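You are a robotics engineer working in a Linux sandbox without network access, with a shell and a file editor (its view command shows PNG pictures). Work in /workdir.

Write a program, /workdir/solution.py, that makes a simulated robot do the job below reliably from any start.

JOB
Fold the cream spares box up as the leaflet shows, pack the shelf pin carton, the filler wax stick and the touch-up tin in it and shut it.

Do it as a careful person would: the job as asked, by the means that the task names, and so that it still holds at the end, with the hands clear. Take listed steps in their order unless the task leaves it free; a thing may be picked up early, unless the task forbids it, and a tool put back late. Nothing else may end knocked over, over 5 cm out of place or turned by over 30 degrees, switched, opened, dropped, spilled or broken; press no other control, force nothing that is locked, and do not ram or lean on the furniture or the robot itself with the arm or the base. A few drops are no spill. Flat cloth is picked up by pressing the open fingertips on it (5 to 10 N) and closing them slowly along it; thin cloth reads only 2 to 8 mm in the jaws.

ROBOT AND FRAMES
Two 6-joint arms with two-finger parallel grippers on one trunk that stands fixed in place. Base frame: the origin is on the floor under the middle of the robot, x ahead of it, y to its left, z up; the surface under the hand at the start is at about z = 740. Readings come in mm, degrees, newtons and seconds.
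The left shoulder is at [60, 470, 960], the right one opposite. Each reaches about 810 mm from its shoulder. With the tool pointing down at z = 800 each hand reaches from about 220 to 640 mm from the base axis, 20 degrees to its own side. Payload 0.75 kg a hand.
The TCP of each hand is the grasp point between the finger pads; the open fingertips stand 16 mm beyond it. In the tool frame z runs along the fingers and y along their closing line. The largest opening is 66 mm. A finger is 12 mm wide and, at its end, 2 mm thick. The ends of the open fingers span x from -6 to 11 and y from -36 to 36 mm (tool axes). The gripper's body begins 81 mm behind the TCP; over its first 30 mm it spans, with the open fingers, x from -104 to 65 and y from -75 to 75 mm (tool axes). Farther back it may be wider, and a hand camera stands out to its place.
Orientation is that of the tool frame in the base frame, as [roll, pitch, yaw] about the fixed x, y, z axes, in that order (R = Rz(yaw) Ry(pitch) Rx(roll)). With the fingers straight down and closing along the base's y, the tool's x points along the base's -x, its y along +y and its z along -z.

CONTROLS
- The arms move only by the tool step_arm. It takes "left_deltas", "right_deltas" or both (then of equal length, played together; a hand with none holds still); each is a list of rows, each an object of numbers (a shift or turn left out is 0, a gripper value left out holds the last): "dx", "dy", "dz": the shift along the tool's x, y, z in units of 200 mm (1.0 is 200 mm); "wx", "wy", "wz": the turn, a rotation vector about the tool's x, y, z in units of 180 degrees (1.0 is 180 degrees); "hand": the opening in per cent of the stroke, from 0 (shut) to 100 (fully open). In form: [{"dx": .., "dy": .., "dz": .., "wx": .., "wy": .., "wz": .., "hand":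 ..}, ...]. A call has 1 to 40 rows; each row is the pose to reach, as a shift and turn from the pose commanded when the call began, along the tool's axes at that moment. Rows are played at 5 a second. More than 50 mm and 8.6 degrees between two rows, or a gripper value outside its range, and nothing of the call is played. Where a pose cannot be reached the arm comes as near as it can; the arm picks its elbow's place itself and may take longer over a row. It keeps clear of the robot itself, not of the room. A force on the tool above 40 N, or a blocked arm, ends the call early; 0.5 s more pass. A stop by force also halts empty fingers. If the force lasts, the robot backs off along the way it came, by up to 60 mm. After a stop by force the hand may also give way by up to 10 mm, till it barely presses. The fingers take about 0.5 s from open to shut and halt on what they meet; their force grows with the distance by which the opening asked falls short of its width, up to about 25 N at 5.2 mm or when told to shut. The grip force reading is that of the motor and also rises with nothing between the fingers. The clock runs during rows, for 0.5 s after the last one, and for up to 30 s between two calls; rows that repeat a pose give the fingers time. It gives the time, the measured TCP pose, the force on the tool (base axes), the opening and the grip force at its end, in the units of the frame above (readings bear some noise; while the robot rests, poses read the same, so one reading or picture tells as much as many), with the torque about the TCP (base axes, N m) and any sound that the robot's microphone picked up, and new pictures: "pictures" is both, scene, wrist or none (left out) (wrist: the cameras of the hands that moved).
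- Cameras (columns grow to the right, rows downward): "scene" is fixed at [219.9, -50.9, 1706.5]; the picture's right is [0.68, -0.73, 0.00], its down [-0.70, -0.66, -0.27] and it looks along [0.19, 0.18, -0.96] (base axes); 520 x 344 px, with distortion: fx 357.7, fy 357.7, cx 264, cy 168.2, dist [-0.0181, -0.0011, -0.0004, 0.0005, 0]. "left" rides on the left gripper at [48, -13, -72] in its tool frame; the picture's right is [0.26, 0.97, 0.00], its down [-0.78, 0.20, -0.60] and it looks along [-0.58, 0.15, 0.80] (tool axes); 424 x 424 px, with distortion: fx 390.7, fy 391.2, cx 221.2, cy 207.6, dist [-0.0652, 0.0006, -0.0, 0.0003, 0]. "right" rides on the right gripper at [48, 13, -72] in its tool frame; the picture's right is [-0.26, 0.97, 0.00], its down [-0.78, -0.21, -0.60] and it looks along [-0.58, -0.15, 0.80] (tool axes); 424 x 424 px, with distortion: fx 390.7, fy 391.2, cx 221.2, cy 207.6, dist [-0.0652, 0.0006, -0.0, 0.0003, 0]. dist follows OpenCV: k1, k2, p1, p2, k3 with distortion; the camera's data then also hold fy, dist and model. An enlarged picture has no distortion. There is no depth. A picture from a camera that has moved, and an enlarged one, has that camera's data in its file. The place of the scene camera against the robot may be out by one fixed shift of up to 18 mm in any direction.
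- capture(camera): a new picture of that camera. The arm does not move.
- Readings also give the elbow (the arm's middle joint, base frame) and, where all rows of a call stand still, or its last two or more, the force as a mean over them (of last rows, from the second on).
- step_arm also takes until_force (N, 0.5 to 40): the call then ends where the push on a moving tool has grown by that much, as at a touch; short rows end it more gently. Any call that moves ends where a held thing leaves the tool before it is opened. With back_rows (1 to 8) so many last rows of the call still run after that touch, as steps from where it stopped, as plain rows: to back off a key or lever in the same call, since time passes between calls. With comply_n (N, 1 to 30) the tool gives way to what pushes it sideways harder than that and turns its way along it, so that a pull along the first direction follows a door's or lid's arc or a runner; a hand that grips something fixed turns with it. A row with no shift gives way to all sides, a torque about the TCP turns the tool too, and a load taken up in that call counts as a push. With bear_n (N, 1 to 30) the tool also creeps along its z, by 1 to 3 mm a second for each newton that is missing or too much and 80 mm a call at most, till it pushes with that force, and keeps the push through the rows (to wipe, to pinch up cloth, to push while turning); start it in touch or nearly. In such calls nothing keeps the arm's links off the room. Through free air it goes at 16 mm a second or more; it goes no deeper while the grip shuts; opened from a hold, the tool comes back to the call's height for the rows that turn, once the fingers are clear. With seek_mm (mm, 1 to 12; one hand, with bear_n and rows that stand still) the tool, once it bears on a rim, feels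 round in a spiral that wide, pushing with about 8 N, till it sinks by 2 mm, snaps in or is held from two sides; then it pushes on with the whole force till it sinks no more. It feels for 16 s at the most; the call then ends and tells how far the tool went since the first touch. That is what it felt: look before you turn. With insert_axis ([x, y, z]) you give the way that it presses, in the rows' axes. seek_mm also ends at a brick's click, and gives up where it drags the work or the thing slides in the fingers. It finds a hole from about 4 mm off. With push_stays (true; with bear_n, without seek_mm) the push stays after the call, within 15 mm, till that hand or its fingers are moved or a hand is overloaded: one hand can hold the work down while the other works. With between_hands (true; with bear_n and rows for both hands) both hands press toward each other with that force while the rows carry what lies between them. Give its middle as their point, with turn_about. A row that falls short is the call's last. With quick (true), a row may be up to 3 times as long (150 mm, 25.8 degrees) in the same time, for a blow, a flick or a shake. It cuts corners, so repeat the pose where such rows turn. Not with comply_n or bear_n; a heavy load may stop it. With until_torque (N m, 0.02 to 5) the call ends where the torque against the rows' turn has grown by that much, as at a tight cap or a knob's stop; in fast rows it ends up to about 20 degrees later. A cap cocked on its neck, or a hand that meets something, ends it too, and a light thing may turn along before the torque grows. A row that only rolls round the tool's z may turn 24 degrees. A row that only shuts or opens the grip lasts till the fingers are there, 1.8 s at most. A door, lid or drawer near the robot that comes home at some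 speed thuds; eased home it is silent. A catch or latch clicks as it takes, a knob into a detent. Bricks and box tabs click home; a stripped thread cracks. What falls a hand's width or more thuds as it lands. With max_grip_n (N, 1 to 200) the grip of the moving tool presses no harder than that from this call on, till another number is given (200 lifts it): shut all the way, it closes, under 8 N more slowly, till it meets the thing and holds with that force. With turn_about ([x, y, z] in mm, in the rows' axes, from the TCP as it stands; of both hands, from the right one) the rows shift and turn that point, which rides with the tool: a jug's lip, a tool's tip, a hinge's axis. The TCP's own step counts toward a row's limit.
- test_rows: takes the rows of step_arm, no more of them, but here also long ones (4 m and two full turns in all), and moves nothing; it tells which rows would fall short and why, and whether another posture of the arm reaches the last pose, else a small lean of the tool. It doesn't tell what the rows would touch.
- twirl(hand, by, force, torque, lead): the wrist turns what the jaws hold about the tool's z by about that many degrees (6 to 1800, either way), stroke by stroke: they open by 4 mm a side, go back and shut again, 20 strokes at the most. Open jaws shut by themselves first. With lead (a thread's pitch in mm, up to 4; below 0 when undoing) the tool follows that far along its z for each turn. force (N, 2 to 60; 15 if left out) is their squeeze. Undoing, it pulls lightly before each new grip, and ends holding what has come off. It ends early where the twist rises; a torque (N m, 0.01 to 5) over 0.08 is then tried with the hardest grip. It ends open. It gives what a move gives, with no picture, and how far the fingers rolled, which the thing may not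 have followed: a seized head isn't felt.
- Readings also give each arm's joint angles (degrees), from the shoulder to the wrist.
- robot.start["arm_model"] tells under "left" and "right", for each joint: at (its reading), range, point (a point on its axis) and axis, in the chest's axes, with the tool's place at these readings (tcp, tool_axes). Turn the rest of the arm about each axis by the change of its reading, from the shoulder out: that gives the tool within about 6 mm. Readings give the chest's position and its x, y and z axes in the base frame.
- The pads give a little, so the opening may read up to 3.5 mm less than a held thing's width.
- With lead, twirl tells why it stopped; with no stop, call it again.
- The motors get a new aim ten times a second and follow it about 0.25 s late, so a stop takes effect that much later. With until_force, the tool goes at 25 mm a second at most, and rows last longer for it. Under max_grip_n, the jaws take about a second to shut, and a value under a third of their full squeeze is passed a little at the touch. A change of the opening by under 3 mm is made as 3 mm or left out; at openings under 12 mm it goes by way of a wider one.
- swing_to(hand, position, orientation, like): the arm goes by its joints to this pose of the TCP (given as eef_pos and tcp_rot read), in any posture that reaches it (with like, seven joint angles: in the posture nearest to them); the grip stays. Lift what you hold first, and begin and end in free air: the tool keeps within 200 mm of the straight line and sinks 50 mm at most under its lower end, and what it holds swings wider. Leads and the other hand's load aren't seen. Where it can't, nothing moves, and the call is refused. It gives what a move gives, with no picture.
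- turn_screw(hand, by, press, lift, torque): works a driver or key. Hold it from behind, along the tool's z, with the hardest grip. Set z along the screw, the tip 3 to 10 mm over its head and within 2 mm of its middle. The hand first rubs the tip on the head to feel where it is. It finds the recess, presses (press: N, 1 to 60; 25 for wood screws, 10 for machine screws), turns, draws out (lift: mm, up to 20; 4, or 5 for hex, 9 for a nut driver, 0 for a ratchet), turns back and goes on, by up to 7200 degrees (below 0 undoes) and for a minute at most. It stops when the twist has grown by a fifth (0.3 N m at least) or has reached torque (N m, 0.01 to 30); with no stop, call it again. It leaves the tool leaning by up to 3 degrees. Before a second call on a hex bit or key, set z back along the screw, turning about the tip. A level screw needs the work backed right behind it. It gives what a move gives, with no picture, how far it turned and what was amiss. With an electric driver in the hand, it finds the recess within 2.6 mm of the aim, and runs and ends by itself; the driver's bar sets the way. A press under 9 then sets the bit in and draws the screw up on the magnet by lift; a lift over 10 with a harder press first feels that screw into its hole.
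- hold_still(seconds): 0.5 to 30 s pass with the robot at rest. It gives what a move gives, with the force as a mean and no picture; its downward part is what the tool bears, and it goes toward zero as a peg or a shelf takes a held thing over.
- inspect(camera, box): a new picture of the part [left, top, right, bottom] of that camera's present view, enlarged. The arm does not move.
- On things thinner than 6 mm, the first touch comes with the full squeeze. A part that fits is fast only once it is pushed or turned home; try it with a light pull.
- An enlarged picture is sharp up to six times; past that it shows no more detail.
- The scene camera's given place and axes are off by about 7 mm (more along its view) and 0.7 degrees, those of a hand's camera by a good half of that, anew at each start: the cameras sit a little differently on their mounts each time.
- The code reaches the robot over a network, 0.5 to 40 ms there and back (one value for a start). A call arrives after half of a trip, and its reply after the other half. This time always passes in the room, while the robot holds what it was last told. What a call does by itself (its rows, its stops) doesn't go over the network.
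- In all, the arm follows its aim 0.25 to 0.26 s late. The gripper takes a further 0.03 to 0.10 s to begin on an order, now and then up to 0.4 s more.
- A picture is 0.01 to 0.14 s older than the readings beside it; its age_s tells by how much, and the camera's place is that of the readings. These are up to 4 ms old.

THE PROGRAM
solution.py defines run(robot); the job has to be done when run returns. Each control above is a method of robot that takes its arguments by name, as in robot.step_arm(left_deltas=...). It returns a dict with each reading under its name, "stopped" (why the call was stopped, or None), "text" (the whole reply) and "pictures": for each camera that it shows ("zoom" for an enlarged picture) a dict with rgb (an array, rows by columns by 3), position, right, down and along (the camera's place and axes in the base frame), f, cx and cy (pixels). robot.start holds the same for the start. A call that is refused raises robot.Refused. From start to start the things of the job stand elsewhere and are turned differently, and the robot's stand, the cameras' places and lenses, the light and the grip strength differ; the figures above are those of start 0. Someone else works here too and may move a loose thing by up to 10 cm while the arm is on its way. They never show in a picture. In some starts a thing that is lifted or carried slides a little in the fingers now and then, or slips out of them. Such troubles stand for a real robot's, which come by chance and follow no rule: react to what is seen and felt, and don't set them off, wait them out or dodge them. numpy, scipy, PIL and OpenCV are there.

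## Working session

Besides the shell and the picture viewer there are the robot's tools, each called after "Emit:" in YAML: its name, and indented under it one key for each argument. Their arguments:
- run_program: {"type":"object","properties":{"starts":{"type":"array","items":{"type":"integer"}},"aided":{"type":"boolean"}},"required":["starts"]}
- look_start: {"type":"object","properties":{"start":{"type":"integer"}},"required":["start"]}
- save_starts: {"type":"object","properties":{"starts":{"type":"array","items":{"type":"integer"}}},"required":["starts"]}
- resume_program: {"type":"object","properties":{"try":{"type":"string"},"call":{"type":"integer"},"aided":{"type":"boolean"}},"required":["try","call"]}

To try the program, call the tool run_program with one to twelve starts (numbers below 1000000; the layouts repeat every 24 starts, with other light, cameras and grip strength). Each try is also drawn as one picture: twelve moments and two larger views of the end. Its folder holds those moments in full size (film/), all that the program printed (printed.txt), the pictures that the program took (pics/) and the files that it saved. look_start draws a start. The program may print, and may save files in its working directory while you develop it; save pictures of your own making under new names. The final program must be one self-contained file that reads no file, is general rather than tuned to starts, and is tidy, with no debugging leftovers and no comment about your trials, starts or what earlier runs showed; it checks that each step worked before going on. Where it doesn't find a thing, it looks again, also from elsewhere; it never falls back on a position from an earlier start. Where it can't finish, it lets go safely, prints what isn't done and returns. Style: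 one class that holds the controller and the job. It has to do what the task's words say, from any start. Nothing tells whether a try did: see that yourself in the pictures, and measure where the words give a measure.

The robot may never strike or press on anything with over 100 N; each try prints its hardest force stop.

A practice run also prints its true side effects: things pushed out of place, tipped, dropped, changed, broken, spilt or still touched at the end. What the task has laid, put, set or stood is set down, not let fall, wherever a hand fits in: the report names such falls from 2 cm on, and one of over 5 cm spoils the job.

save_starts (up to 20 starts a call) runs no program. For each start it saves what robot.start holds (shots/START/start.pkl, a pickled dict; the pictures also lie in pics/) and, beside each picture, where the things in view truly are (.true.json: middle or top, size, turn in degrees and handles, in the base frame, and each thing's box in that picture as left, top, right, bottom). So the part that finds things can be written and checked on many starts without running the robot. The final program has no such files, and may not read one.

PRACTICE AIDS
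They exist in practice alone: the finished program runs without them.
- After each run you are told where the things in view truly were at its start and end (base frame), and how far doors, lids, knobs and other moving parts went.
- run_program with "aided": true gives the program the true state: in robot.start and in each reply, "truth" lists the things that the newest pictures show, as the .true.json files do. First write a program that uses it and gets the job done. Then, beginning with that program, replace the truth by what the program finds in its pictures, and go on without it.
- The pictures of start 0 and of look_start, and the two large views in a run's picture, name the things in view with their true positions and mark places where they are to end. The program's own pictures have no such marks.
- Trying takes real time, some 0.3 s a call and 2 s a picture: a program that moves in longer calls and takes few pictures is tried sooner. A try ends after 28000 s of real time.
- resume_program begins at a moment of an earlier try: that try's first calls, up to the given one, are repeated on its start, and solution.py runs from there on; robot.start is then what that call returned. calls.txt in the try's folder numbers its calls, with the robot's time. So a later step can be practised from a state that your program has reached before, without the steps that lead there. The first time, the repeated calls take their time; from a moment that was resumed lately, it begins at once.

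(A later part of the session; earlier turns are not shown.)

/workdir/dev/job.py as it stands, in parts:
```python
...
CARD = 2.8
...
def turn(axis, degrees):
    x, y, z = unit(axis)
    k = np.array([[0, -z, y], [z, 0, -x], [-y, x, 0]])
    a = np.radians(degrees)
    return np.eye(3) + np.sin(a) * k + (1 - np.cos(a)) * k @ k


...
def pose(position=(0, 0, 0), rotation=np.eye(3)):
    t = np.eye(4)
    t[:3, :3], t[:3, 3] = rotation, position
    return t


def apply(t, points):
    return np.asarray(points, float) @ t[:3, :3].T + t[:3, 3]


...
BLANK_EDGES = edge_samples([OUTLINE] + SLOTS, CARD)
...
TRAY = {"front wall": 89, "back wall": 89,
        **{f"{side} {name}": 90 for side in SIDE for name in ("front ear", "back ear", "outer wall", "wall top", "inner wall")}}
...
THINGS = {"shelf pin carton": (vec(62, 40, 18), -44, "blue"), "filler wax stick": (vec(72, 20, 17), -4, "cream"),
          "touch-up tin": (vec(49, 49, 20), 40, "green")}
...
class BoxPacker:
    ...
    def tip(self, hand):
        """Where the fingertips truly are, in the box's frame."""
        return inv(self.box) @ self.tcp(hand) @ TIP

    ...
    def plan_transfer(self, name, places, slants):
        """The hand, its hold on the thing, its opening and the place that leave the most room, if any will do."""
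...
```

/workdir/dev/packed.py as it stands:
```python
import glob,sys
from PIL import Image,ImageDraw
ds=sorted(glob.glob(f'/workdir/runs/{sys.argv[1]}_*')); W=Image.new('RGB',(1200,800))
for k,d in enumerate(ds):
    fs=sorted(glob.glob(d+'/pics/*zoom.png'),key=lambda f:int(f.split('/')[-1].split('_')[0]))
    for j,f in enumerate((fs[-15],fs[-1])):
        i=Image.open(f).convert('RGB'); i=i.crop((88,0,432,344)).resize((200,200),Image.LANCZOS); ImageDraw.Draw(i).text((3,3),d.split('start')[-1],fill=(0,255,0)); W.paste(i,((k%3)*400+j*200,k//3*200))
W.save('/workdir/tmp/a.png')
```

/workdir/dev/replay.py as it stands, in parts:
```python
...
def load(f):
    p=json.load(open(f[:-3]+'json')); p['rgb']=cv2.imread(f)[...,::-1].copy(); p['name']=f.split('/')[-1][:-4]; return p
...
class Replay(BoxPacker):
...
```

```bash
cd /workdir; cat runs/102_start36023/printed.txt; wc -l runs/102_start36023/calls.txt; ls runs/102_start36023 runs/102_start36023/film; ls runs/102_start36023/pics | grep png | tail -40; tail -60 runs/102_start36023/calls.txt | cut -c1-150; cd dev && python packed.py 102
```

```text
Stopped: could not pack the shelf pin carton. Not done: pack the shelf pin carton; pack the filler wax stick; pack the touch-up tin; straighten the box; fold the tuck flap; fold the left lid wing; fold the right lid wing; straighten the box; tuck the lid in; press the lid shut.
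793 runs/102_start36023/calls.txt
runs/102_start36023:
calls.txt
film
film.png
pics
printed.txt
solution.py

runs/102_start36023/film:
00_0s.png
01_34s.png
02_68s.png
03_126s.png
04_179s.png
05_258s.png
06_367s.png
07_510s.png
08_666s.png
09_830s.png
10_974s.png
11_1130s.png
694_left.png
708_zoom.png
710_left.png
712_right.png
713_zoom.png
714_zoom.png
718_left.png
721_left.png
734_zoom.png
736_left.png
738_right.png
739_zoom.png
740_zoom.png
744_left.png
747_left.png
761_zoom.png
763_left.png
765_right.png
766_zoom.png
767_zoom.png
771_left.png
774_left.png
787_zoom.png
789_left.png
791_right.png
792_zoom.png
793_zoom.png
797_left.png
800_left.png
814_zoom.png
816_left.png
818_right.png
819_zoom.png
820_zoom.png
824_left.png
827_left.png
840_zoom.png
842_left.png
844_right.png
845_zoom.png
734 1069.8 s capture
735 1070.8 s hold_still
736 1070.8 s capture
737 1071.7 s inspect
738 1071.8 s inspect
739 1075.1 s swing_to
740 1075.8 s step_arm
741 1076.8 s hold_still
742 1076.9 s capture
743 1078.1 s step_arm
744 1079.1 s hold_still
745 1079.2 s capture
746 1080.2 s step_arm
747 1081.3 s step_arm
748 1084.2 s step_arm
749 1085.6 s step_arm
750 1086.5 s step_arm
751 1088.0 s step_arm
752 1089.2 s step_arm
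753 1091.0 s step_arm
754 1091.9 s step_arm
755 1093.4 s step_arm
756 1095.8 s swing_to
757 1096.7 s step_arm
758 1096.7 s inspect
759 1097.8 s hold_still
760 1097.8 s capture
761 1098.9 s hold_still
762 1098.9 s capture
763 1099.7 s inspect
764 1099.8 s inspect
765 1103.0 s swing_to
766 1103.8 s step_arm
767 1104.8 s hold_still
768 1104.8 s capture
769 1106.0 s step_arm
770 1107.1 s hold_still
771 1107.1 s capture
772 1108.1 s step_arm
773 1109.3 s step_arm
774 1112.2 s step_arm
775 1113.5 s step_arm
776 1114.5 s step_arm
777 1116.0 s step_arm
778 1117.1 s step_arm
779 1118.7 s step_arm
780 1119.6 s step_arm
781 1121.2 s step_arm
782 1123.5 s swing_to
783 1124.4 s step_arm
784 1124.5 s inspect
785 1125.5 s hold_still
786 1125.5 s capture
787 1126.6 s hold_still
788 1126.6 s capture
789 1127.3 s inspect
790 1128.2 s step_arm
791 1128.9 s step_arm
792 1129.6 s step_arm
793 1130.3 s step_arm
```

```bash
cd /workdir; cat dev/parts/5_sight.py; cat dev/replay.py
```

```text
    # ---- calibration
    def find_blank(self):
        """Matches the flat blank's outline in the scene camera's picture."""
        picture = self.look("scene")
        step, low, high, half = 4.0, vec(-200, -700), vec(950, 700), 80
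        flat = top_view(picture, self.eye("scene"), pose((TABLE + CARD) * Z), low, high, step)
        best = -np.inf
        for yaw in range(-180, 180, 3):
            shape = np.zeros((2 * half + 1, 2 * half + 1), np.float32)
            cv2.fillPoly(shape, [(OUTLINE @ turn(Z, yaw)[:2, :2].T / step + half).round().astype(np.int32)], 1)
            inside, outside = shape - cv2.erode(shape, np.ones((9, 9))), cv2.dilate(shape, np.ones((9, 9))) - shape
            scores = cv2.matchTemplate(flat[..., 1].astype(np.float32), inside / inside.sum() - outside / outside.sum(),
                                       cv2.TM_CCORR)
            _, score, _, at = cv2.minMaxLoc(scores)
            if score > best:
                best, self.box = score, pose((*(low + step * (np.array(at) + half)), TABLE), turn(Z, yaw))

    def face(self, hand, target, heading, roll=0.0, pitch=0.0, distance=320.0):
        """Turns a hand's camera on a place on the table, if the arm can."""
        g = SIDE[hand]
        rotation = turn(Z, g * heading) @ turn(X, g * roll) @ turn(Y, -pitch) @ axes(-Z, -X)
        camera = pose(rotation=rotation) @ inv(TIP) @ self.mount[hand]
        tip = pose(target - distance * camera[:3, 2] - camera[:3, 3], rotation)
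        tip[0, 3], tip[2, 3] = np.clip(tip[0, 3], 250, 540), max(tip[2, 3], TABLE + 90)
        joints = solve(hand, tip @ inv(TIP))
        if not (230 < stretch(hand, tip @ inv(TIP)) < 585 and 20 < joints[4] < 120 and abs(joints[5]) < 170):
            return False
        try:
            self.swing(hand, tip)
        except self.robot.Refused:
            return False
        return True

    def photograph_blank(self, hand):
        """Pictures of the blank from well-spread directions, each with the joints' readings."""
        shots = []
        for heading, roll, pitch, u, v, distance in ((5, -18, 0, 30, 40, 330), (10, 20, 12, 60, 20, 250),
                                                     (55, 0, -20, 50, 30, 340), (70, -28, 12, 50, 60, 260),
                                                     (95, 28, 10, 50, 30, 330), (135, 0, 0, 40, 60, 280),
                                                     (110, -20, 15, 110, 0, 230), (30, 0, 20, 130, 20, 220)):
            if any(self.face(hand, apply(self.box, (SIDE[hand] * (u + 90 * (1 - ease)), v, 0)),
                             heading, roll * ease, pitch * ease, distance) for ease in np.linspace(1, 0, 6)):
                shots.append((self.joints(hand), self.look(hand)))
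        self.park(hand)
        return shots

    def calibrate(self):
        """Finds the joints' offsets, the cameras' mounts and the blank's place from pictures of the blank."""
        sights, brightest = [], {}
        for hand in SIDE:
            shots, fitted = self.photograph_blank(hand), []
            images = [grey(picture) for _, picture in shots]
            brightest[hand] = shots[0][1], np.max(images, 0)
            fingers = brightest[hand][1] < 0.6 * split_level(np.concatenate(images))[0]
            hidden = cv2.dilate(fingers.astype(np.uint8), np.ones((9, 9))) > 0
            for joints, picture in shots:
                camera = aim_camera(picture, inv(self.box) @ camera_pose(picture), hidden)
                camera, information = refine_camera(picture, camera, hidden, (30, 20, 12, 8, 5, 3, 3))
                if information is not None:
                    spread = inv(information + 1e-6 * np.eye(6)) + np.diag([0.3, 0.3, 0.3, 0.06, 0.06, 0.06]) ** 2
                    sights.append((hand, joints, camera, np.linalg.cholesky(inv(spread)).T))
                    fitted.append((picture, camera))
            if len(fitted) < 3:
                raise Failed(f"the {hand} camera did not make out the blank")
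            self.tint[hand] = card_tint(fitted)
        box, mounts, edges, finger_sights = self.box, dict(self.mount), finger_edges(66), {}

        def adopt(x):
            self.box = nudge(box, vec(*x[:3], 0, 0, x[3]))
            for hand, own in zip(SIDE, np.split(x[4:], 2)):
                self.offset[hand] = own[:6].copy()
                self.mount[hand] = nudge(mounts[hand], own[6:12])
                self.tilt[hand] = nudge(pose(shoulder(hand)), vec(0, 0, 0, *own[12:], 0)) @ pose(-shoulder(hand))

        def misfit(x):
            adopt(x)
            errors = [x / np.r_[30, 30, 1, 5, ARM_ERRORS, ARM_ERRORS]]
            for hand, joints, camera, weight in sights:
                gap = inv(self.box @ camera) @ self.tilt[hand] @ forward(hand, joints + self.offset[hand]) @ self.mount[hand]
                errors.append(weight @ np.r_[gap[:3, 3], rotvec(gap[:3, :3])])
            for hand, (target, normal, ok) in finger_sights.items():
                seen = project(brightest[hand][0], self.mount[hand], edges[:, 0])
                errors.append(((seen - target) * normal).sum(1)[ok] / 1.5)
            return np.concatenate(errors)

        fit = least_squares(misfit, np.zeros(4 + 2 * len(ARM_ERRORS)), loss="soft_l1", f_scale=2)
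        for reach in (14, 4):
            adopt(fit.x)
            for hand, (picture, image) in brightest.items():
                finger_sights[hand] = find_edges(picture, image, self.mount[hand], edges, reach, 10)
            fit = least_squares(misfit, fit.x, loss="soft_l1", f_scale=2)
        self.log("cal", fit.cost, len(sights), fit.x)  # DEV
        if fit.cost > 150:
            adopt(0 * fit.x)
            raise Failed("the pictures of the blank disagree")
        adopt(fit.x)

    def scene_camera(self):
        """The scene camera's place in the frame of the flat blank, and its enlarged picture of the blank."""
        self.find_blank()
        picture = self.look("scene", apply(self.box, BLANK_EDGES[:, 0]))
        camera, information = refine_camera(picture, inv(self.box) @ camera_pose(picture), grey(picture) < 0, (12, 8, 5, 3, 3))
        if information is None:
            raise Failed("the scene camera did not make out the blank")
        return camera, picture

    def survey(self):
        """Calibrates all cameras and both arms on the blank, which has to stay where it is meanwhile."""
        for hand in SIDE:
            self.park(hand)
        camera, picture = self.scene_camera()
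        before = camera_pose(picture) @ inv(camera)
        self.calibrate()
        box, (camera, picture) = self.box, self.scene_camera()
        if abs(apply(camera_pose(picture) @ inv(camera) - before, BLANK_EDGES[:, 0])[:, :2]).max() > 4:
            raise Failed("the blank has moved")
        self.box, self.scene_fix = box, box @ camera @ inv(camera_pose(picture))
        self.far = apply(box, BLANK_EDGES[:, 0])[:, 0].max() + 40
        self.tint["scene"] = card_tint([(picture, camera)])

    def is_surveyed(self):
        return "scene" in self.tint

    # ---- sight
    def locate(self, *names):
        """Finds the box anew, and the angles of the named creases."""
        fits = []
        for moved, tolerance in ((False, 0.05), (True, 0.12)):
            points = np.vstack([apply(self.box @ frame, RIMS[name]) + 110 * moved * way
                                for name, frame in panel_poses(self.angles).items() for way in (X, -X, Y, -Y)])
            free = [hand for hand in SIDE if self.grip[hand] > 15 and not self.push[hand].any()]
            views = [self.view("scene", points), *map(self.view, free)]
            fits.append(fit_box(views, self.box, self.angles, names, moved))
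            self.fitted(views, *fits[-1][:2], names, fits[-1][2])  # DEV
            box, angles, misfit = min(fits, key=lambda fit: fit[2])
            if misfit < tolerance:
                self.box, self.angles = box, angles
                return
        raise Failed("the box does not look as it should")

    def thing(self, name):
        """Where a thing was last seen, in the box's frame."""
        return inv(self.box) @ self.things[name]

    def spot_thing(self, name, camera, middle, half, least=0.25):
        """Seeks a thing on the table, within half of middle, in a new picture."""
        frame = pose((*middle[:2], self.box[2, 3]))
        view = self.view(camera, None if camera in SIDE else apply(frame, lattice((-half, -half, 0), (half, half, 0), half)))
        hidden = (sketch(view, self.box, panel_poses(self.angles)) > 0) | (view["uncovered"] == 0)
        place, score = match_thing(view, name, frame, (half, half), hidden)
        self.matched(name, camera, place, score)  # DEV
        if score > least:
            self.things[name] = place
        return score > least

    def find_thing(self, name):
        """Seeks a thing where it last was, then all over the table with the arms away.

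        Where the scene camera misses it or sees it at a flat angle, the hands' cameras go and look.
        """
        found = name in self.things and self.spot_thing(name, "scene", self.things[name][:, 3], 70, 0.4)
        if found and self.steepness(self.things[name]) > 42:
            return
        for hand in SIDE:
            self.park(hand)
        found = found or any(self.spot_thing(name, "scene", (430, y), 280) for y in (250, -250))
        found = found and self.steepness(self.things[name]) > 42
        spots = [vec(x, g * y, TABLE) for g, x, y in product((1, -1), (260, 420, 580), (380, 240))]
        if name in self.things:
            spots.sort(key=lambda spot: norm(spot - self.things[name][:3, 3]))
        for spot in spots:
            hand = "left" if spot[1] > 0 else "right"
            if not found and self.face(hand, spot, 60):
                found = self.spot_thing(name, hand, spot, 160)
                self.park(hand)
        self.rest()
        if not found:
            raise Failed(f"the {name} is nowhere to be seen")

    def free_spots(self, spots):
        """Those places where the scene camera shows nothing bright on the table."""
        view = self.view("scene", spots)
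        clutter = (1 - view["wood"]) * (view["rgb"].max(2) > 120)
        around = project(view, view["camera"], spots[:, None] + lattice((-45, -45, 0), (45, 45, 0), 5))
        return spots[sample(clutter, around, mode="constant").mean(1) < 0.1]

"""Offline replay of the vision of an unaided run from its saved pictures."""
import sys,glob,json,pickle,os
sys.path.insert(0,'/workdir/dev')
from job import *
from harness import SHORT
def load(f):
    p=json.load(open(f[:-3]+'json')); p['rgb']=cv2.imread(f)[...,::-1].copy(); p['name']=f.split('/')[-1][:-4]; return p
def files(d): return sorted(glob.glob(d+'/pics/*.png'),key=lambda f:int(f.split('/')[-1].split('_')[0]))
class Fake:
    class Refused(Exception): pass
class Replay(BoxPacker):
    def __init__(s,d):
        s.fs=files(d); st=int(d.split('start')[-1]); r=Fake(); r.start=pickle.load(open(f'/workdir/shots/{st%24}/start.pkl','rb'))
        super().__init__(r); s.nominal=dict(s.mount); s.q=s.fs[3:]; c=d+'/cal.pkl'
        if os.path.exists(c): s.__dict__.update(pickle.load(open(c,'rb'))); return
        while not s.is_surveyed():
            try: s.survey()
            except Failed as e: print(d,e)
        pickle.dump({k:getattr(s,k) for k in('box','offset','tilt','mount','tint','scene_fix','q')},open(c,'wb'))
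    def park(s,h): pass
    def look(s,camera,points=None):
        p=s.last=load(s.q.pop(0)); assert p['name'].split('_')[1] in((camera,) if camera in SIDE else('scene','zoom')),(camera,p['name']); return p
    def joints(s,h): return solve(h,camera_pose(s.last)@inv(s.nominal[h]))
    def opening(s,h): return 66
    def photograph_blank(s,h):
        o=[]
        while h in s.q[0].split('/')[-1]: p=s.look(h); o.append((s.joints(h),p))
        return o
    def groups(s):
        G=[]
        for f in s.fs:
            n=int(f.split('/')[-1].split('_')[0])
            if 'zoom' in f: G.append([f]); n0=n
            elif G and n-n0<=4 and 'scene' not in f: G[-1].append(f)
        return G
    def views(s,g):
        s.q=list(g); return [s.view({'zoom':'scene'}.get(c,c)) for c in[f[:-4].split('_')[-1] for f in g]]
def runs(pat='0[678][0-9]'): return [d for d in sorted(glob.glob(f'/workdir/runs/{pat}_*')) if d.split('/')[-1][:3] in('060','079','080','082') or int(d.split('/')[-1][:3])>82]
```

View /workdir/tmp/a.png

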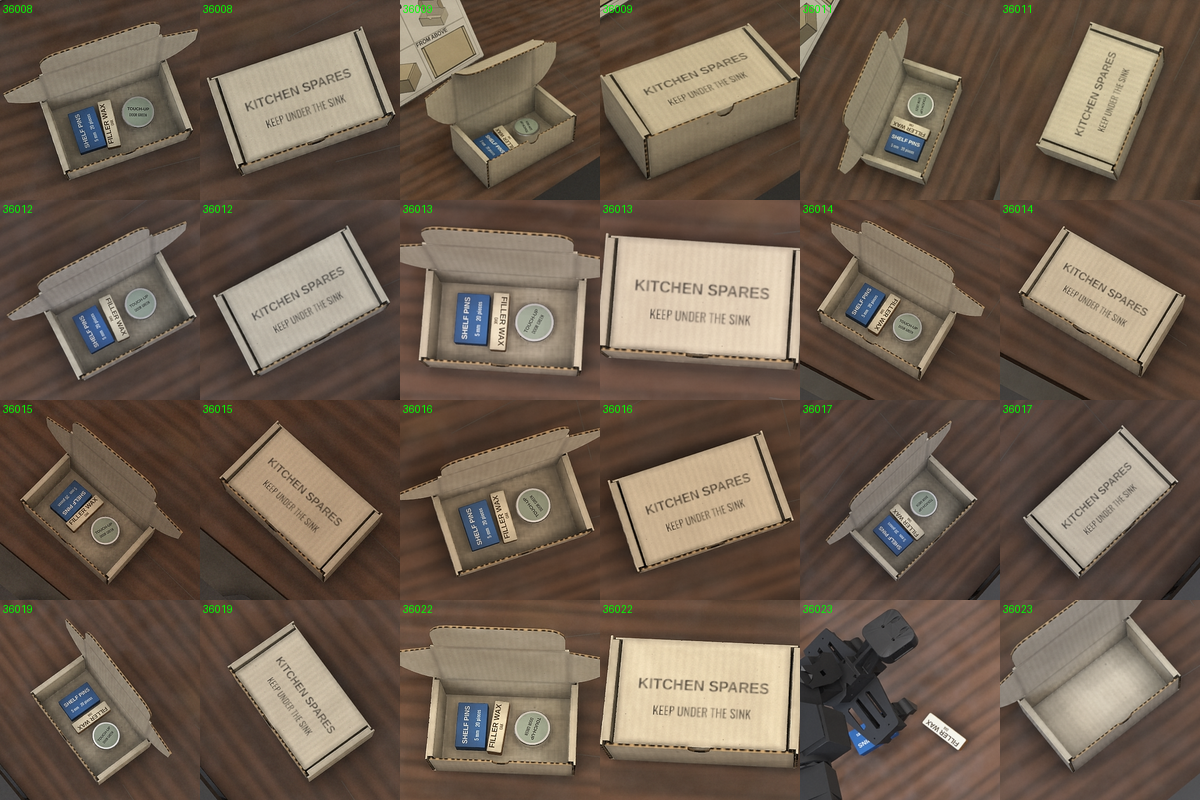

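View /workdir/runs/102_start36023/film.png

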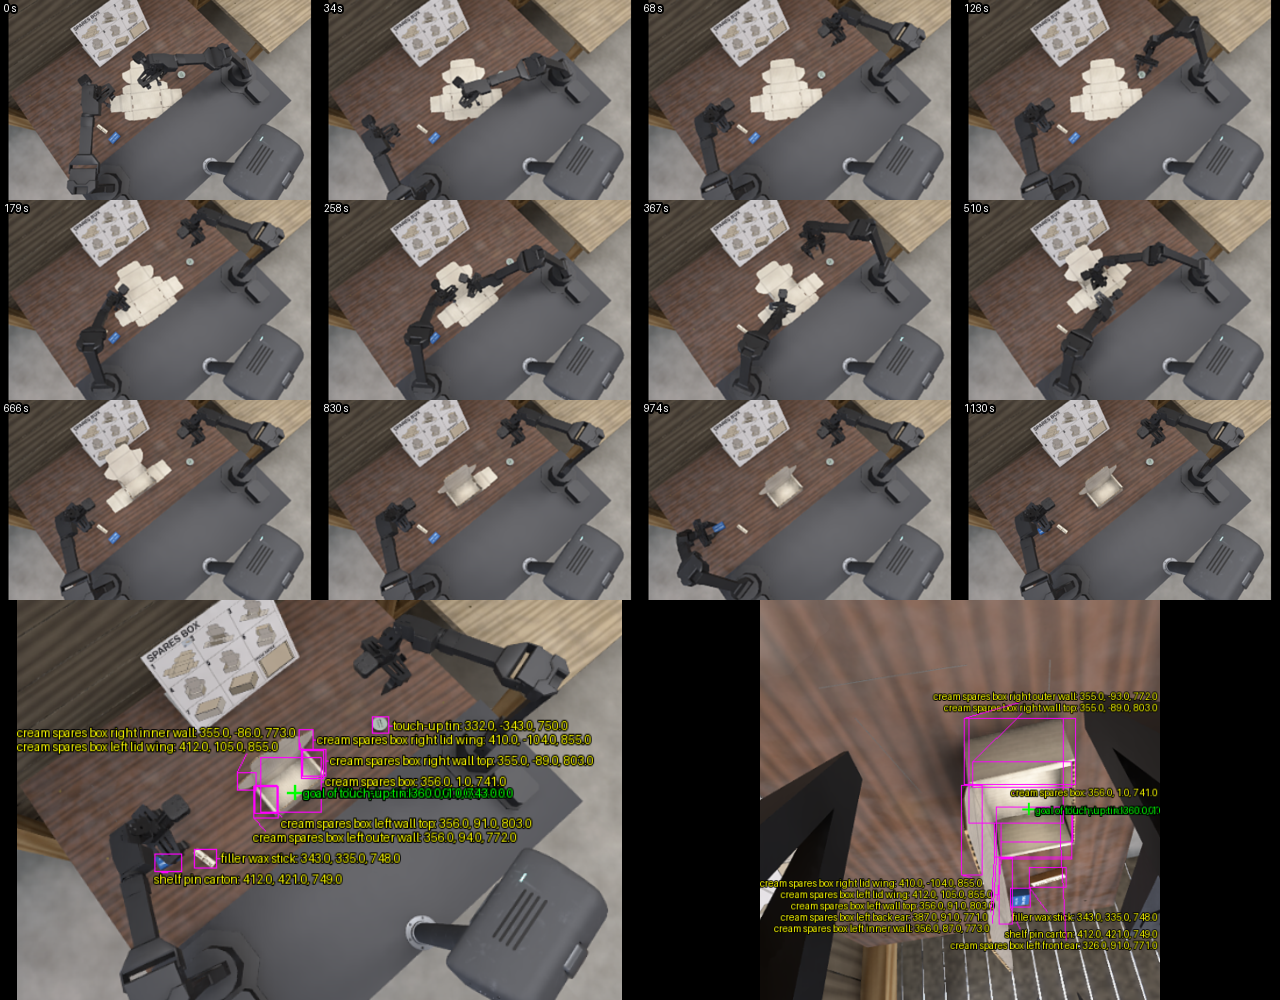

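```bash
cd /workdir; cat dev/parts/1_arm.py dev/parts/2_box.py
```

```text
"""Folds the spares box from its flat blank, packs the carton, the wax stick and the tin in it, and shuts it.

Units are mm, degrees and newtons; poses are 4 x 4 matrices. The box's frame lies under the middle of its base,
with u to its right, v toward its lid and w up.
"""
import re
from contextlib import contextmanager, suppress
from functools import partial
from itertools import combinations, product

import cv2
import numpy as np
from scipy.ndimage import map_coordinates
from scipy.optimize import least_squares
from scipy.spatial import cKDTree
from scipy.spatial.transform import Rotation

inv = np.linalg.inv
norm = np.linalg.norm
SIDE = {"left": -1, "right": 1}
OTHER = {"left": "right", "right": "left"}
TABLE = 740.0
CARD = 2.8
X, Y, Z = np.eye(3)


def vec(*values):
    return np.array(values, float)


def unit(v):
    return np.asarray(v, float) / norm(v)


def turn(axis, degrees):
    x, y, z = unit(axis)
    k = np.array([[0, -z, y], [z, 0, -x], [-y, x, 0]])
    a = np.radians(degrees)
    return np.eye(3) + np.sin(a) * k + (1 - np.cos(a)) * k @ k


def rotvec(matrix):
    return Rotation.from_matrix(matrix).as_rotvec(degrees=True)


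def axes(z, x):
    """The rotation with this z axis whose x axis lies nearest to x."""
    z = unit(z)
    x = unit(np.asarray(x, float) - z * np.dot(x, z))
    return np.c_[x, np.cross(z, x), z]


def pose(position=(0, 0, 0), rotation=np.eye(3)):
    t = np.eye(4)
    t[:3, :3], t[:3, 3] = rotation, position
    return t


def apply(t, points):
    return np.asarray(points, float) @ t[:3, :3].T + t[:3, 3]


def nudge(t, step):
    """t shifted (mm) and turned (degrees) in its own axes."""
    return t @ pose(step[:3], Rotation.from_rotvec(step[3:], degrees=True).as_matrix())


def blend(a, b, share):
    spin = Rotation.from_rotvec(share * rotvec(a[:3, :3].T @ b[:3, :3]), degrees=True)
    return pose(a[:3, 3] + share * (b[:3, 3] - a[:3, 3]), a[:3, :3] @ spin.as_matrix())


def lattice(low, high, step):
    lines = [np.linspace(a, b, int(np.ceil((b - a) / step)) + 1) for a, b in zip(low, high)]
    return np.stack(np.meshgrid(*lines), -1).reshape(-1, 3)


def within(outline, points):
    """Which points lie inside the polygon, seen along z."""
    a, b, p = outline[:, None, :2], np.roll(outline, -1, 0)[:, None, :2], points[None, :, :2]
    spans = (a[..., 1] > p[..., 1]) != (b[..., 1] > p[..., 1])
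    crossing = a[..., 0] + (p[..., 1] - a[..., 1]) * (b[..., 0] - a[..., 0]) / (b[..., 1] - a[..., 1] + 1e-9)
    return (spans & (p[..., 0] < crossing)).sum(0) % 2 == 1


# ---- arm
TIP = pose((2.95, 0, 16.5))
FLANGE = np.array([[0, 0, 1], [0, 1, 0], [-1, 0, 0.0]])
UPPER, FORE, HAND = vec(59.55, 0, 300), 300.0, 199.7
JOINT_LOW = vec(-175, -104, 2, -175, -105, -175)
JOINT_HIGH = vec(175, 70, 178, 175, 126, 175)
# How far each joint yields to its own weight, to friction and to a load: degrees, or degrees per N m.
SAG = vec(0, 0.16, 0.18, 0.9, 0.55, 0)
STICTION = vec(0.24, 0.1, 0.16, 0.12, 0.14, 0.33)
LOAD_STICTION = vec(0, 0.095, 0.085, 0, 0, 0)
SOFTNESS = vec(0.67, 0.235, 0.225, 0.8, 0.62, 4.0)
# How far off these may be: the joints' readings, the hand camera's place and turn, the tilt of the arm's foot.
ARM_ERRORS = vec(1.5, 0.5, 0.7, 3, 3, 3, 6, 6, 8, 0.4, 0.4, 0.4, 0.4, 0.4)


def shoulder(hand):
    return vec(60, -470 * SIDE[hand], 960)


def linkage(hand, joints):
    """The TCP's pose, and a point and the axis of each joint."""
    g = SIDE[hand]
    s = shoulder(hand)
    r1 = turn(Z, g * joints[0])
    r2 = r1 @ turn(Y, joints[1])
    r3 = r2 @ turn(Y, joints[2] - 90)
    r4 = r3 @ turn(X, g * joints[3])
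    r5 = r4 @ turn(Y, joints[4])
    r6 = r5 @ turn(X, g * joints[5])
    elbow = s + r2 @ UPPER
    wrist = elbow + FORE * r3[:, 0]
    return (pose(wrist + HAND * r6[:, 0], r6 @ FLANGE),
            np.array([s, s, elbow, wrist, wrist, wrist]),
            np.array([g * Z, r1[:, 1], r1[:, 1], g * r3[:, 0], r4[:, 1], g * r5[:, 0]]))


def forward(hand, joints):
    return linkage(hand, joints)[0]


def stretch(hand, tcp):
    return norm(tcp[:3, 3] - HAND * tcp[:3, 2] - shoulder(hand))


def solve(hand, tcp, near=None):
    """Joint angles for a TCP pose: the wrist posture nearest to near, else bent forward."""
    g = SIDE[hand]
    w = tcp[:3, 3] - HAND * tcp[:3, 2] - shoulder(hand)
    upper, crank = norm(UPPER), np.arctan2(UPPER[0], UPPER[2])
    bend = np.arccos(np.clip((w @ w - upper ** 2 - FORE ** 2) / (2 * upper * FORE), -1, 1))
    lean = np.arctan2(norm(w[:2]), w[2]) - np.arctan2(FORE * np.sin(bend), upper + FORE * np.cos(bend))
    q1, q2, q3 = np.degrees([np.arctan2(w[1], w[0]), lean - crank, bend + crank])
    m = (turn(Z, q1) @ turn(Y, q2 + q3 - 90)).T @ tcp[:3, :3] @ FLANGE.T
    options = [np.r_[g * q1, q2, q3, np.degrees([g * np.arctan2(f * m[1, 0], -f * m[2, 0]),
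                                                 f * np.arccos(np.clip(m[0, 0], -1, 1)),
                                                 g * np.arctan2(f * m[0, 1], f * m[0, 2])])] for f in (1, -1)]
    if near is None:
        return options[0]
    return min(options, key=lambda q: norm((q - near + 180) % 360 - 180))


def weight_torque(hand, joints):
    """The torque that the arm's own weight puts on each joint."""
    tcp, points, joint_axes = linkage(hand, joints)
    torque = np.zeros(6)
    for mass, centre, count in ((0.75, apply(tcp, (-12, 0, -125)), 6), (0.75, (points[2] + points[3]) / 2, 3),
                                (0.8, 0.3 * points[1] + 0.7 * points[2], 2)):
        torque[:count] += (joint_axes * np.cross(centre - points, -9.81e-3 * mass * Z)).sum(1)[:count]
    return torque


def point(heading, elevation, roll=0.0):
    """Tool axes: fingers pointing along heading (degrees from u) and down by elevation; at roll 0 the camera is underneath."""
    return turn(Z, heading) @ turn(Y, elevation - 90) @ axes(-Z, -X) @ turn(Z, roll)


def lean(hand, heading, elevation, roll=0.0):
    """Tool axes as point gives them for the left hand, mirrored for the right."""
    return point(heading, elevation, roll) if hand == "left" else point(180 - heading, elevation, -roll)


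def delta(step, opening):
    values = np.r_[step[:3, 3] / 200, rotvec(step[:3, :3]) / 180, np.clip(opening / 0.66, 0, 100)]
    return dict(zip(("dx", "dy", "dz", "wx", "wy", "wz", "hand"), values.tolist()))


def finger_corner(opening, finger, depth, across, outer):
    """A point on one of a finger's four long edges, depth mm behind its end, in the tool frame."""
    return vec(2.95 + across * (5.1 + 0.264 * depth),
               finger * (opening / 2 + 0.16 + (1.1 + 0.225 * depth if outer else 0.052 * depth)), 16.5 - depth)


def finger_edges(opening):
    rows = []
    for finger in (-1, 1):
        for across, outer, dark in ((-1, False, X), (1, True, -finger * Y)):
            for depth in np.linspace(2, 22, 8):
                point = finger_corner(opening, finger, depth, across, outer)
                rows.append([point, unit(finger_corner(opening, finger, 0, across, outer) - point), dark])
        rows += [[finger_corner(opening, finger, 0, across, False), X, -Z] for across in np.linspace(-0.7, 0.7, 5)]
    return np.array(rows)


def finger_points(opening, depths=(0, 1, 2, 3)):
    """Points on the edges of both fingers at these depths behind their ends, from the fingertips' frame."""
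    return np.array([finger_corner(opening + 1.0 * outer, finger, depth, across, outer) - TIP[:3, 3]
                     for finger in (-1, 1) for across in (-1, 1) for outer in (0, 1) for depth in depths])


def standing(place, rotation, opening=0.0):
    """The fingertip pose whose lowest point is as high as place."""
    return pose(place - Z * (finger_points(opening) @ rotation[2]).min(), rotation)


GRIPPER_PARTS = [lattice((-21, -75, -128), (15, 75, -85), 12), lattice((-107, -28, -142), (62, 28, -92), 12),
                 lattice((-31, -28, -230), (25, 28, -154), 14)]
GRIPPER_BODY = np.vstack(GRIPPER_PARTS)


def arm_solids(hand, tcp):
    """Sets of points whose hulls hold the gripper's body, the wrist and the forearm."""
    elbow, wrist = linkage(hand, solve(hand, tcp))[1][2:4]
    ball = 32 * np.array([unit(way) for way in lattice((-1, -1, -1), (1, 1, 1), 1) if way.any()])
    return ([apply(tcp @ TIP, part) for part in GRIPPER_PARTS]
            + [np.vstack([wrist + ball, end + ball]) for end in (elbow, apply(tcp, -120 * Z))])


# ---- blank
HALF_OUTLINE = [
    (5.5, -106), (9, -109.5), (10.7, -115), (91, -115), (91, -113.3), (115.5, -111.5), (140.3, -97.5), (140.3, -61),
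    (136.5, -57.5), (136.5, -55.6), (155.5, -55.6), (155.5, -51.6), (220.7, -48.4), (220.7, -38.7), (223.7, -37),
    (223.7, -19.7), (220.7, -18), (220.7, 18), (223.7, 19.7), (223.7, 37), (220.7, 38.7), (220.7, 48.4), (155.5, 51.6),
    (155.5, 55.6), (136.5, 55.6), (136.5, 57.5), (140.3, 61), (140.3, 97.5), (115.5, 111.5), (91, 113.3), (91, 119.5),
    (100, 123.5), (108, 129.5), (116.5, 138), (125, 149), (134.4, 162.5), (134.4, 195.3), (83, 213.5), (83, 220.3),
    (77.8, 220.3), (77.8, 253), (76.5, 261), (71.5, 269), (64, 273.8), (56, 275.2)]
OUTLINE = np.array(HALF_OUTLINE + [(-u, v) for u, v in HALF_OUTLINE[::-1]])
SLOTS = [np.array([(u - 2.3, v - 11.3), (u - 2.3, v + 11.3), (u + 2.3, v + 11.3), (u + 2.3, v - 11.3)])
         for u in (-87, 87) for v in (-28.3, 28.3)]


def edge_samples(polygons, height, step=3.0):
    """Rows of (point, tangent, direction toward the dark side) along the polygons' longer edges."""
    rows = []
    for polygon in polygons:
        for a, b in zip(polygon, np.roll(polygon, -1, 0)):
            length = norm(b - a)
            if length < 7 or abs(a[0]) > 222:
                continue
            t = (b - a) / length
            count = max(int((length - 2) / step), 1)
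            for s in 1.5 + (np.arange(count) + 0.5) / count * (length - 3):
                rows.append([[*(a + s * t), height], [*t, 0], [t[1], -t[0], 0]])
    return np.array(rows)


BLANK_EDGES = edge_samples([OUTLINE] + SLOTS, CARD)


def flap(parent, hinge, heading, outline):
    """A panel: its parent, its frame when flat (x away from the crease, z inward) and its outline in that frame."""
    frame = pose((*hinge, CARD / 2), turn(Z, heading))
    corners = apply(inv(frame), [(u, v, CARD / 2) for u, v in outline])
    return parent, frame, corners if cv2.contourArea(corners[:, :2].astype(np.float32), True) > 0 else corners[::-1]


def mirrored(half):
    return half + [(-u, v) for u, v in half[::-1]]


def build_panels():
    panels = {
        "base": flap(None, (0, 0), 0, mirrored([(93.3, -54), (93.3, 54)])),
        "front wall": flap("base", (0, -54), -90, mirrored([(5.5, -106), (10.7, -115), (89.9, -115), (89.9, -54)])),
        "back wall": flap("base", (0, 54), 90, mirrored([(89.9, 54), (89.9, 115)])),
        "lid": flap("back wall", (0, 115), 90, mirrored([(82, 115), (82, 219.4)])),
        "tuck flap": flap("lid", (0, 219.4), 90,
                          mirrored([(77.8, 219.4), (77.8, 253), (76.5, 261), (71.5, 269), (64, 273.8), (56, 275.2)]))}
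    ear = [(89.9, 57.5), (136.5, 57.5), (140.3, 61), (140.3, 97.5), (115.5, 111.5), (89.9, 113.3)]
    wing = [(82, 117), (91, 119.5), (100, 123.5), (108, 129.5), (116.5, 138), (125, 149), (134.4, 162.5),
            (134.4, 195.3), (82, 213.8)]
    for side, g in SIDE.items():
        for name, parent, hinge, outline in (
                ("front ear", "front wall", (89.9, -54), [(u, -v) for u, v in ear]),
                ("back ear", "back wall", (89.9, 54), ear),
                ("lid wing", "lid", (82, 179), wing),
                ("outer wall", "base", (93.3, 0), [(93.3, -55.6), (154.25, -55.6), (154.25, 55.6), (93.3, 55.6)]),
                ("wall top", side + " outer wall", (154.25, 0),
                 [(154.25, -51.6), (161.15, -51.4), (161.15, 51.4), (154.25, 51.6)]),
                ("inner wall", side + " wall top", (161.15, 0),
                 [(161.15, -51.4), (220.7, -48.4), (220.7, 48.4), (161.15, 51.4)])):
            panels[f"{side} {name}"] = flap(parent, (g * hinge[0], hinge[1]), 90 - 90 * g,
                                            [(g * u, v) for u, v in outline])
    return panels


def outline_points(outline, step=15):
    return np.vstack([np.linspace(a, b, int(norm(b - a) / step) + 1, endpoint=False)
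                      for a, b in zip(outline, np.roll(outline, -1, 0))])


PANELS = build_panels()
HINGES = {name: inv(PANELS[parent][1]) @ flat for name, (parent, flat, _) in PANELS.items() if parent}
RIMS = {name: outline_points(outline) for name, (_, _, outline) in PANELS.items()}


def panel_poses(angles):
    """Each panel's frame in the box's frame, with the creases bent by these angles."""
    poses = {"base": PANELS["base"][1]}
    for name, hinge in HINGES.items():
        angle = np.radians(angles.get(name, 0))
        c, s = np.cos(angle), np.sin(angle)
        poses[name] = poses[PANELS[name][0]] @ hinge @ [[c, 0, -s, 0], [0, 1, 0, 0], [s, 0, c, 0], [0, 0, 0, 1]]
    return poses


def panel_pose(name, angles):
    return panel_poses(angles)[name]


def panel_length(name):
    return PANELS[name][2][:, 0].max()


def touch(edge, rotation, overlap=8.0, face=-1, opening=0.0):
    """The fingertip pose that meets a panel's outer (-1) or inner (1) face, reaching overlap mm past its edge."""
    points = finger_points(opening, (0, overlap))
    local = points @ rotation.T @ edge[:3, :3]
    gap = face * local[:, 2]
    out = np.average(local[:, 0] + points[:, 2], weights=np.exp(gap.min() - gap)) + overlap
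    return pose(apply(edge, (-out, 0, face * (CARD / 2 - gap.min()))), rotation)


def rim(name, along=0.0, angles=None):
    """The frame of a point on a panel's free edge, as a function of its crease's angle."""
    return lambda angle: panel_pose(name, {**(angles or {}), name: angle}) @ pose((panel_length(name), along, 0))


def crease_force(name, angle, lever):
    """About how hard a flap pushes back, lever mm from its crease, while it is being folded."""
    outline = PANELS[name][2]
    return np.ptp(outline[outline[:, 0] < 1, 1]) * (1.3 * np.tanh(angle / 10) + 0.005 * angle) / lever


def side_angles(side, outer, rolled):
    """A side's three creases, with the two at its top sharing the angle rolled."""
    return {side + " outer wall": outer, side + " wall top": rolled / 2, side + " inner wall": rolled / 2}


TRAY = {"front wall": 89, "back wall": 89,
        **{f"{side} {name}": 90 for side in SIDE for name in ("front ear", "back ear", "outer wall", "wall top", "inner wall")}}


def panel_points(name):
    outline = PANELS[name][2]
    points = lattice(outline.min(0) + vec(0.1, 0.1, 0), outline.max(0) - vec(0.1, 0.1, 0), 5)
    return points[within(outline, points)]


def square(x):
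    """The box's frame when it lies square, x mm ahead of the robot."""
    return pose((x, 0, TABLE), turn(Z, -90))


FLAT_X, FRONT_X, TRAY_X = 296, 412, 350
GATE = 270

# ---- things to pack: size, place across the box, and colour on top
THINGS = {"shelf pin carton": (vec(62, 40, 18), -44, "blue"), "filler wax stick": (vec(72, 20, 17), -4, "cream"),
          "touch-up tin": (vec(49, 49, 20), 40, "green")}


def is_round(name):
    return THINGS[name][0][0] == THINGS[name][0][1]


def thing_points(name):
    size = THINGS[name][0]
    points = lattice(size * vec(-0.5, -0.5, 0), size * vec(0.5, 0.5, 1), 5)
    if is_round(name):
        points[:, :2] /= np.maximum(2 * norm(points[:, :2], axis=1, keepdims=True) / size[0], 1)
    return points
```

```bash
cd /workdir/dev; cat > t_plan.py <<'E'
from replay import *
import json
t=json.load(open(glob.glob('/workdir/shots/23/pics/*scene.true.json')[0]))
for o in (t if isinstance(t,list) else t.get('things',t)):
    if o['name'] in THINGS: print({k:v for k,v in o.items() if k!='box'})
s=Replay('/workdir/runs/102_start36023')
print(s.box.round(1))
s.far=apply(s.box, BLANK_EDGES[:, 0])[:, 0].max() + 40; print(s.far)
s.box=pose((356,1,740),turn(Z,-90)); s.angles=dict(TRAY)
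s.things={"shelf pin carton":pose((412,421,740),turn(Z,82)),"filler wax stick":pose((343,335,740),turn(Z,14)),"touch-up tin":pose((332,-343,740))}
np.set_printoptions(suppress=True,linewidth=200,precision=0)
room=s.room
def r(hand,tip,op,obs):
    x=room(hand,tip,op,obs)
    if hand=='left': print(hand,tip[:3,3],op,x)
    return x
s.room=r
n="shelf pin carton"
print(s.plan_transfer(n,[pose((THINGS[n][1], 4, CARD), turn(Z, 90))],[(18,0)]))
E
python t_plan.py
```

```text
{'name': 'shelf pin carton', 'centre': [257.0, 312.0, 749.0], 'size': [62.0, 40.0, 18.0], 'yaw': -82.0, 'tilt': 0, 'foot_top_z': [740.0, 758.0]}
{'name': 'filler wax stick', 'centre': [343.0, 335.0, 748.0], 'size': [72.0, 20.0, 17.0], 'yaw': 14.0, 'tilt': 0, 'foot_top_z': [740.0, 757.0]}
{'name': 'touch-up tin', 'centre': [301.0, -244.0, 750.0], 'size': [49.0, 49.0, 20.0], 'yaw': 160.0, 'tilt': 0, 'foot_top_z': [740.0, 759.0]}
/workdir/runs/102_start36023 the scene camera did not make out the blankTraceback (most recent call last):
  File "/workdir/dev/t_plan.py", line 6, in <module>
    s=Replay('/workdir/runs/102_start36023')
  File "/workdir/dev/replay.py", line 17, in __init__
    try: s.survey()
         ~~~~~~~~^^
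  File "/workdir/dev/job.py", line 996, in survey
    camera, picture = self.scene_camera()
                      ~~~~~~~~~~~~~~~~~^^
  File "/workdir/dev/job.py", line 985, in scene_camera
    self.find_blank()
    ~~~~~~~~~~~~~~~^^
  File "/workdir/dev/job.py", line 889, in find_blank
    picture = self.look("scene")
  File "/workdir/dev/replay.py", line 22, in look
    p=s.last=load(s.q.pop(0)); assert p['name'].split('_')[1] in((camera,) if camera in SIDE else('scene','zoom')),(camera,p['name']); return p
                                      ^^^^^^^^^^^^^^^^^^^^^^^^^^^^^^^^^^^^^^^^^^^^^^^^^^^^^^^^^^^^^^^^^^^^^^^^^^^^
AssertionError: ('scene', '008_left')
```

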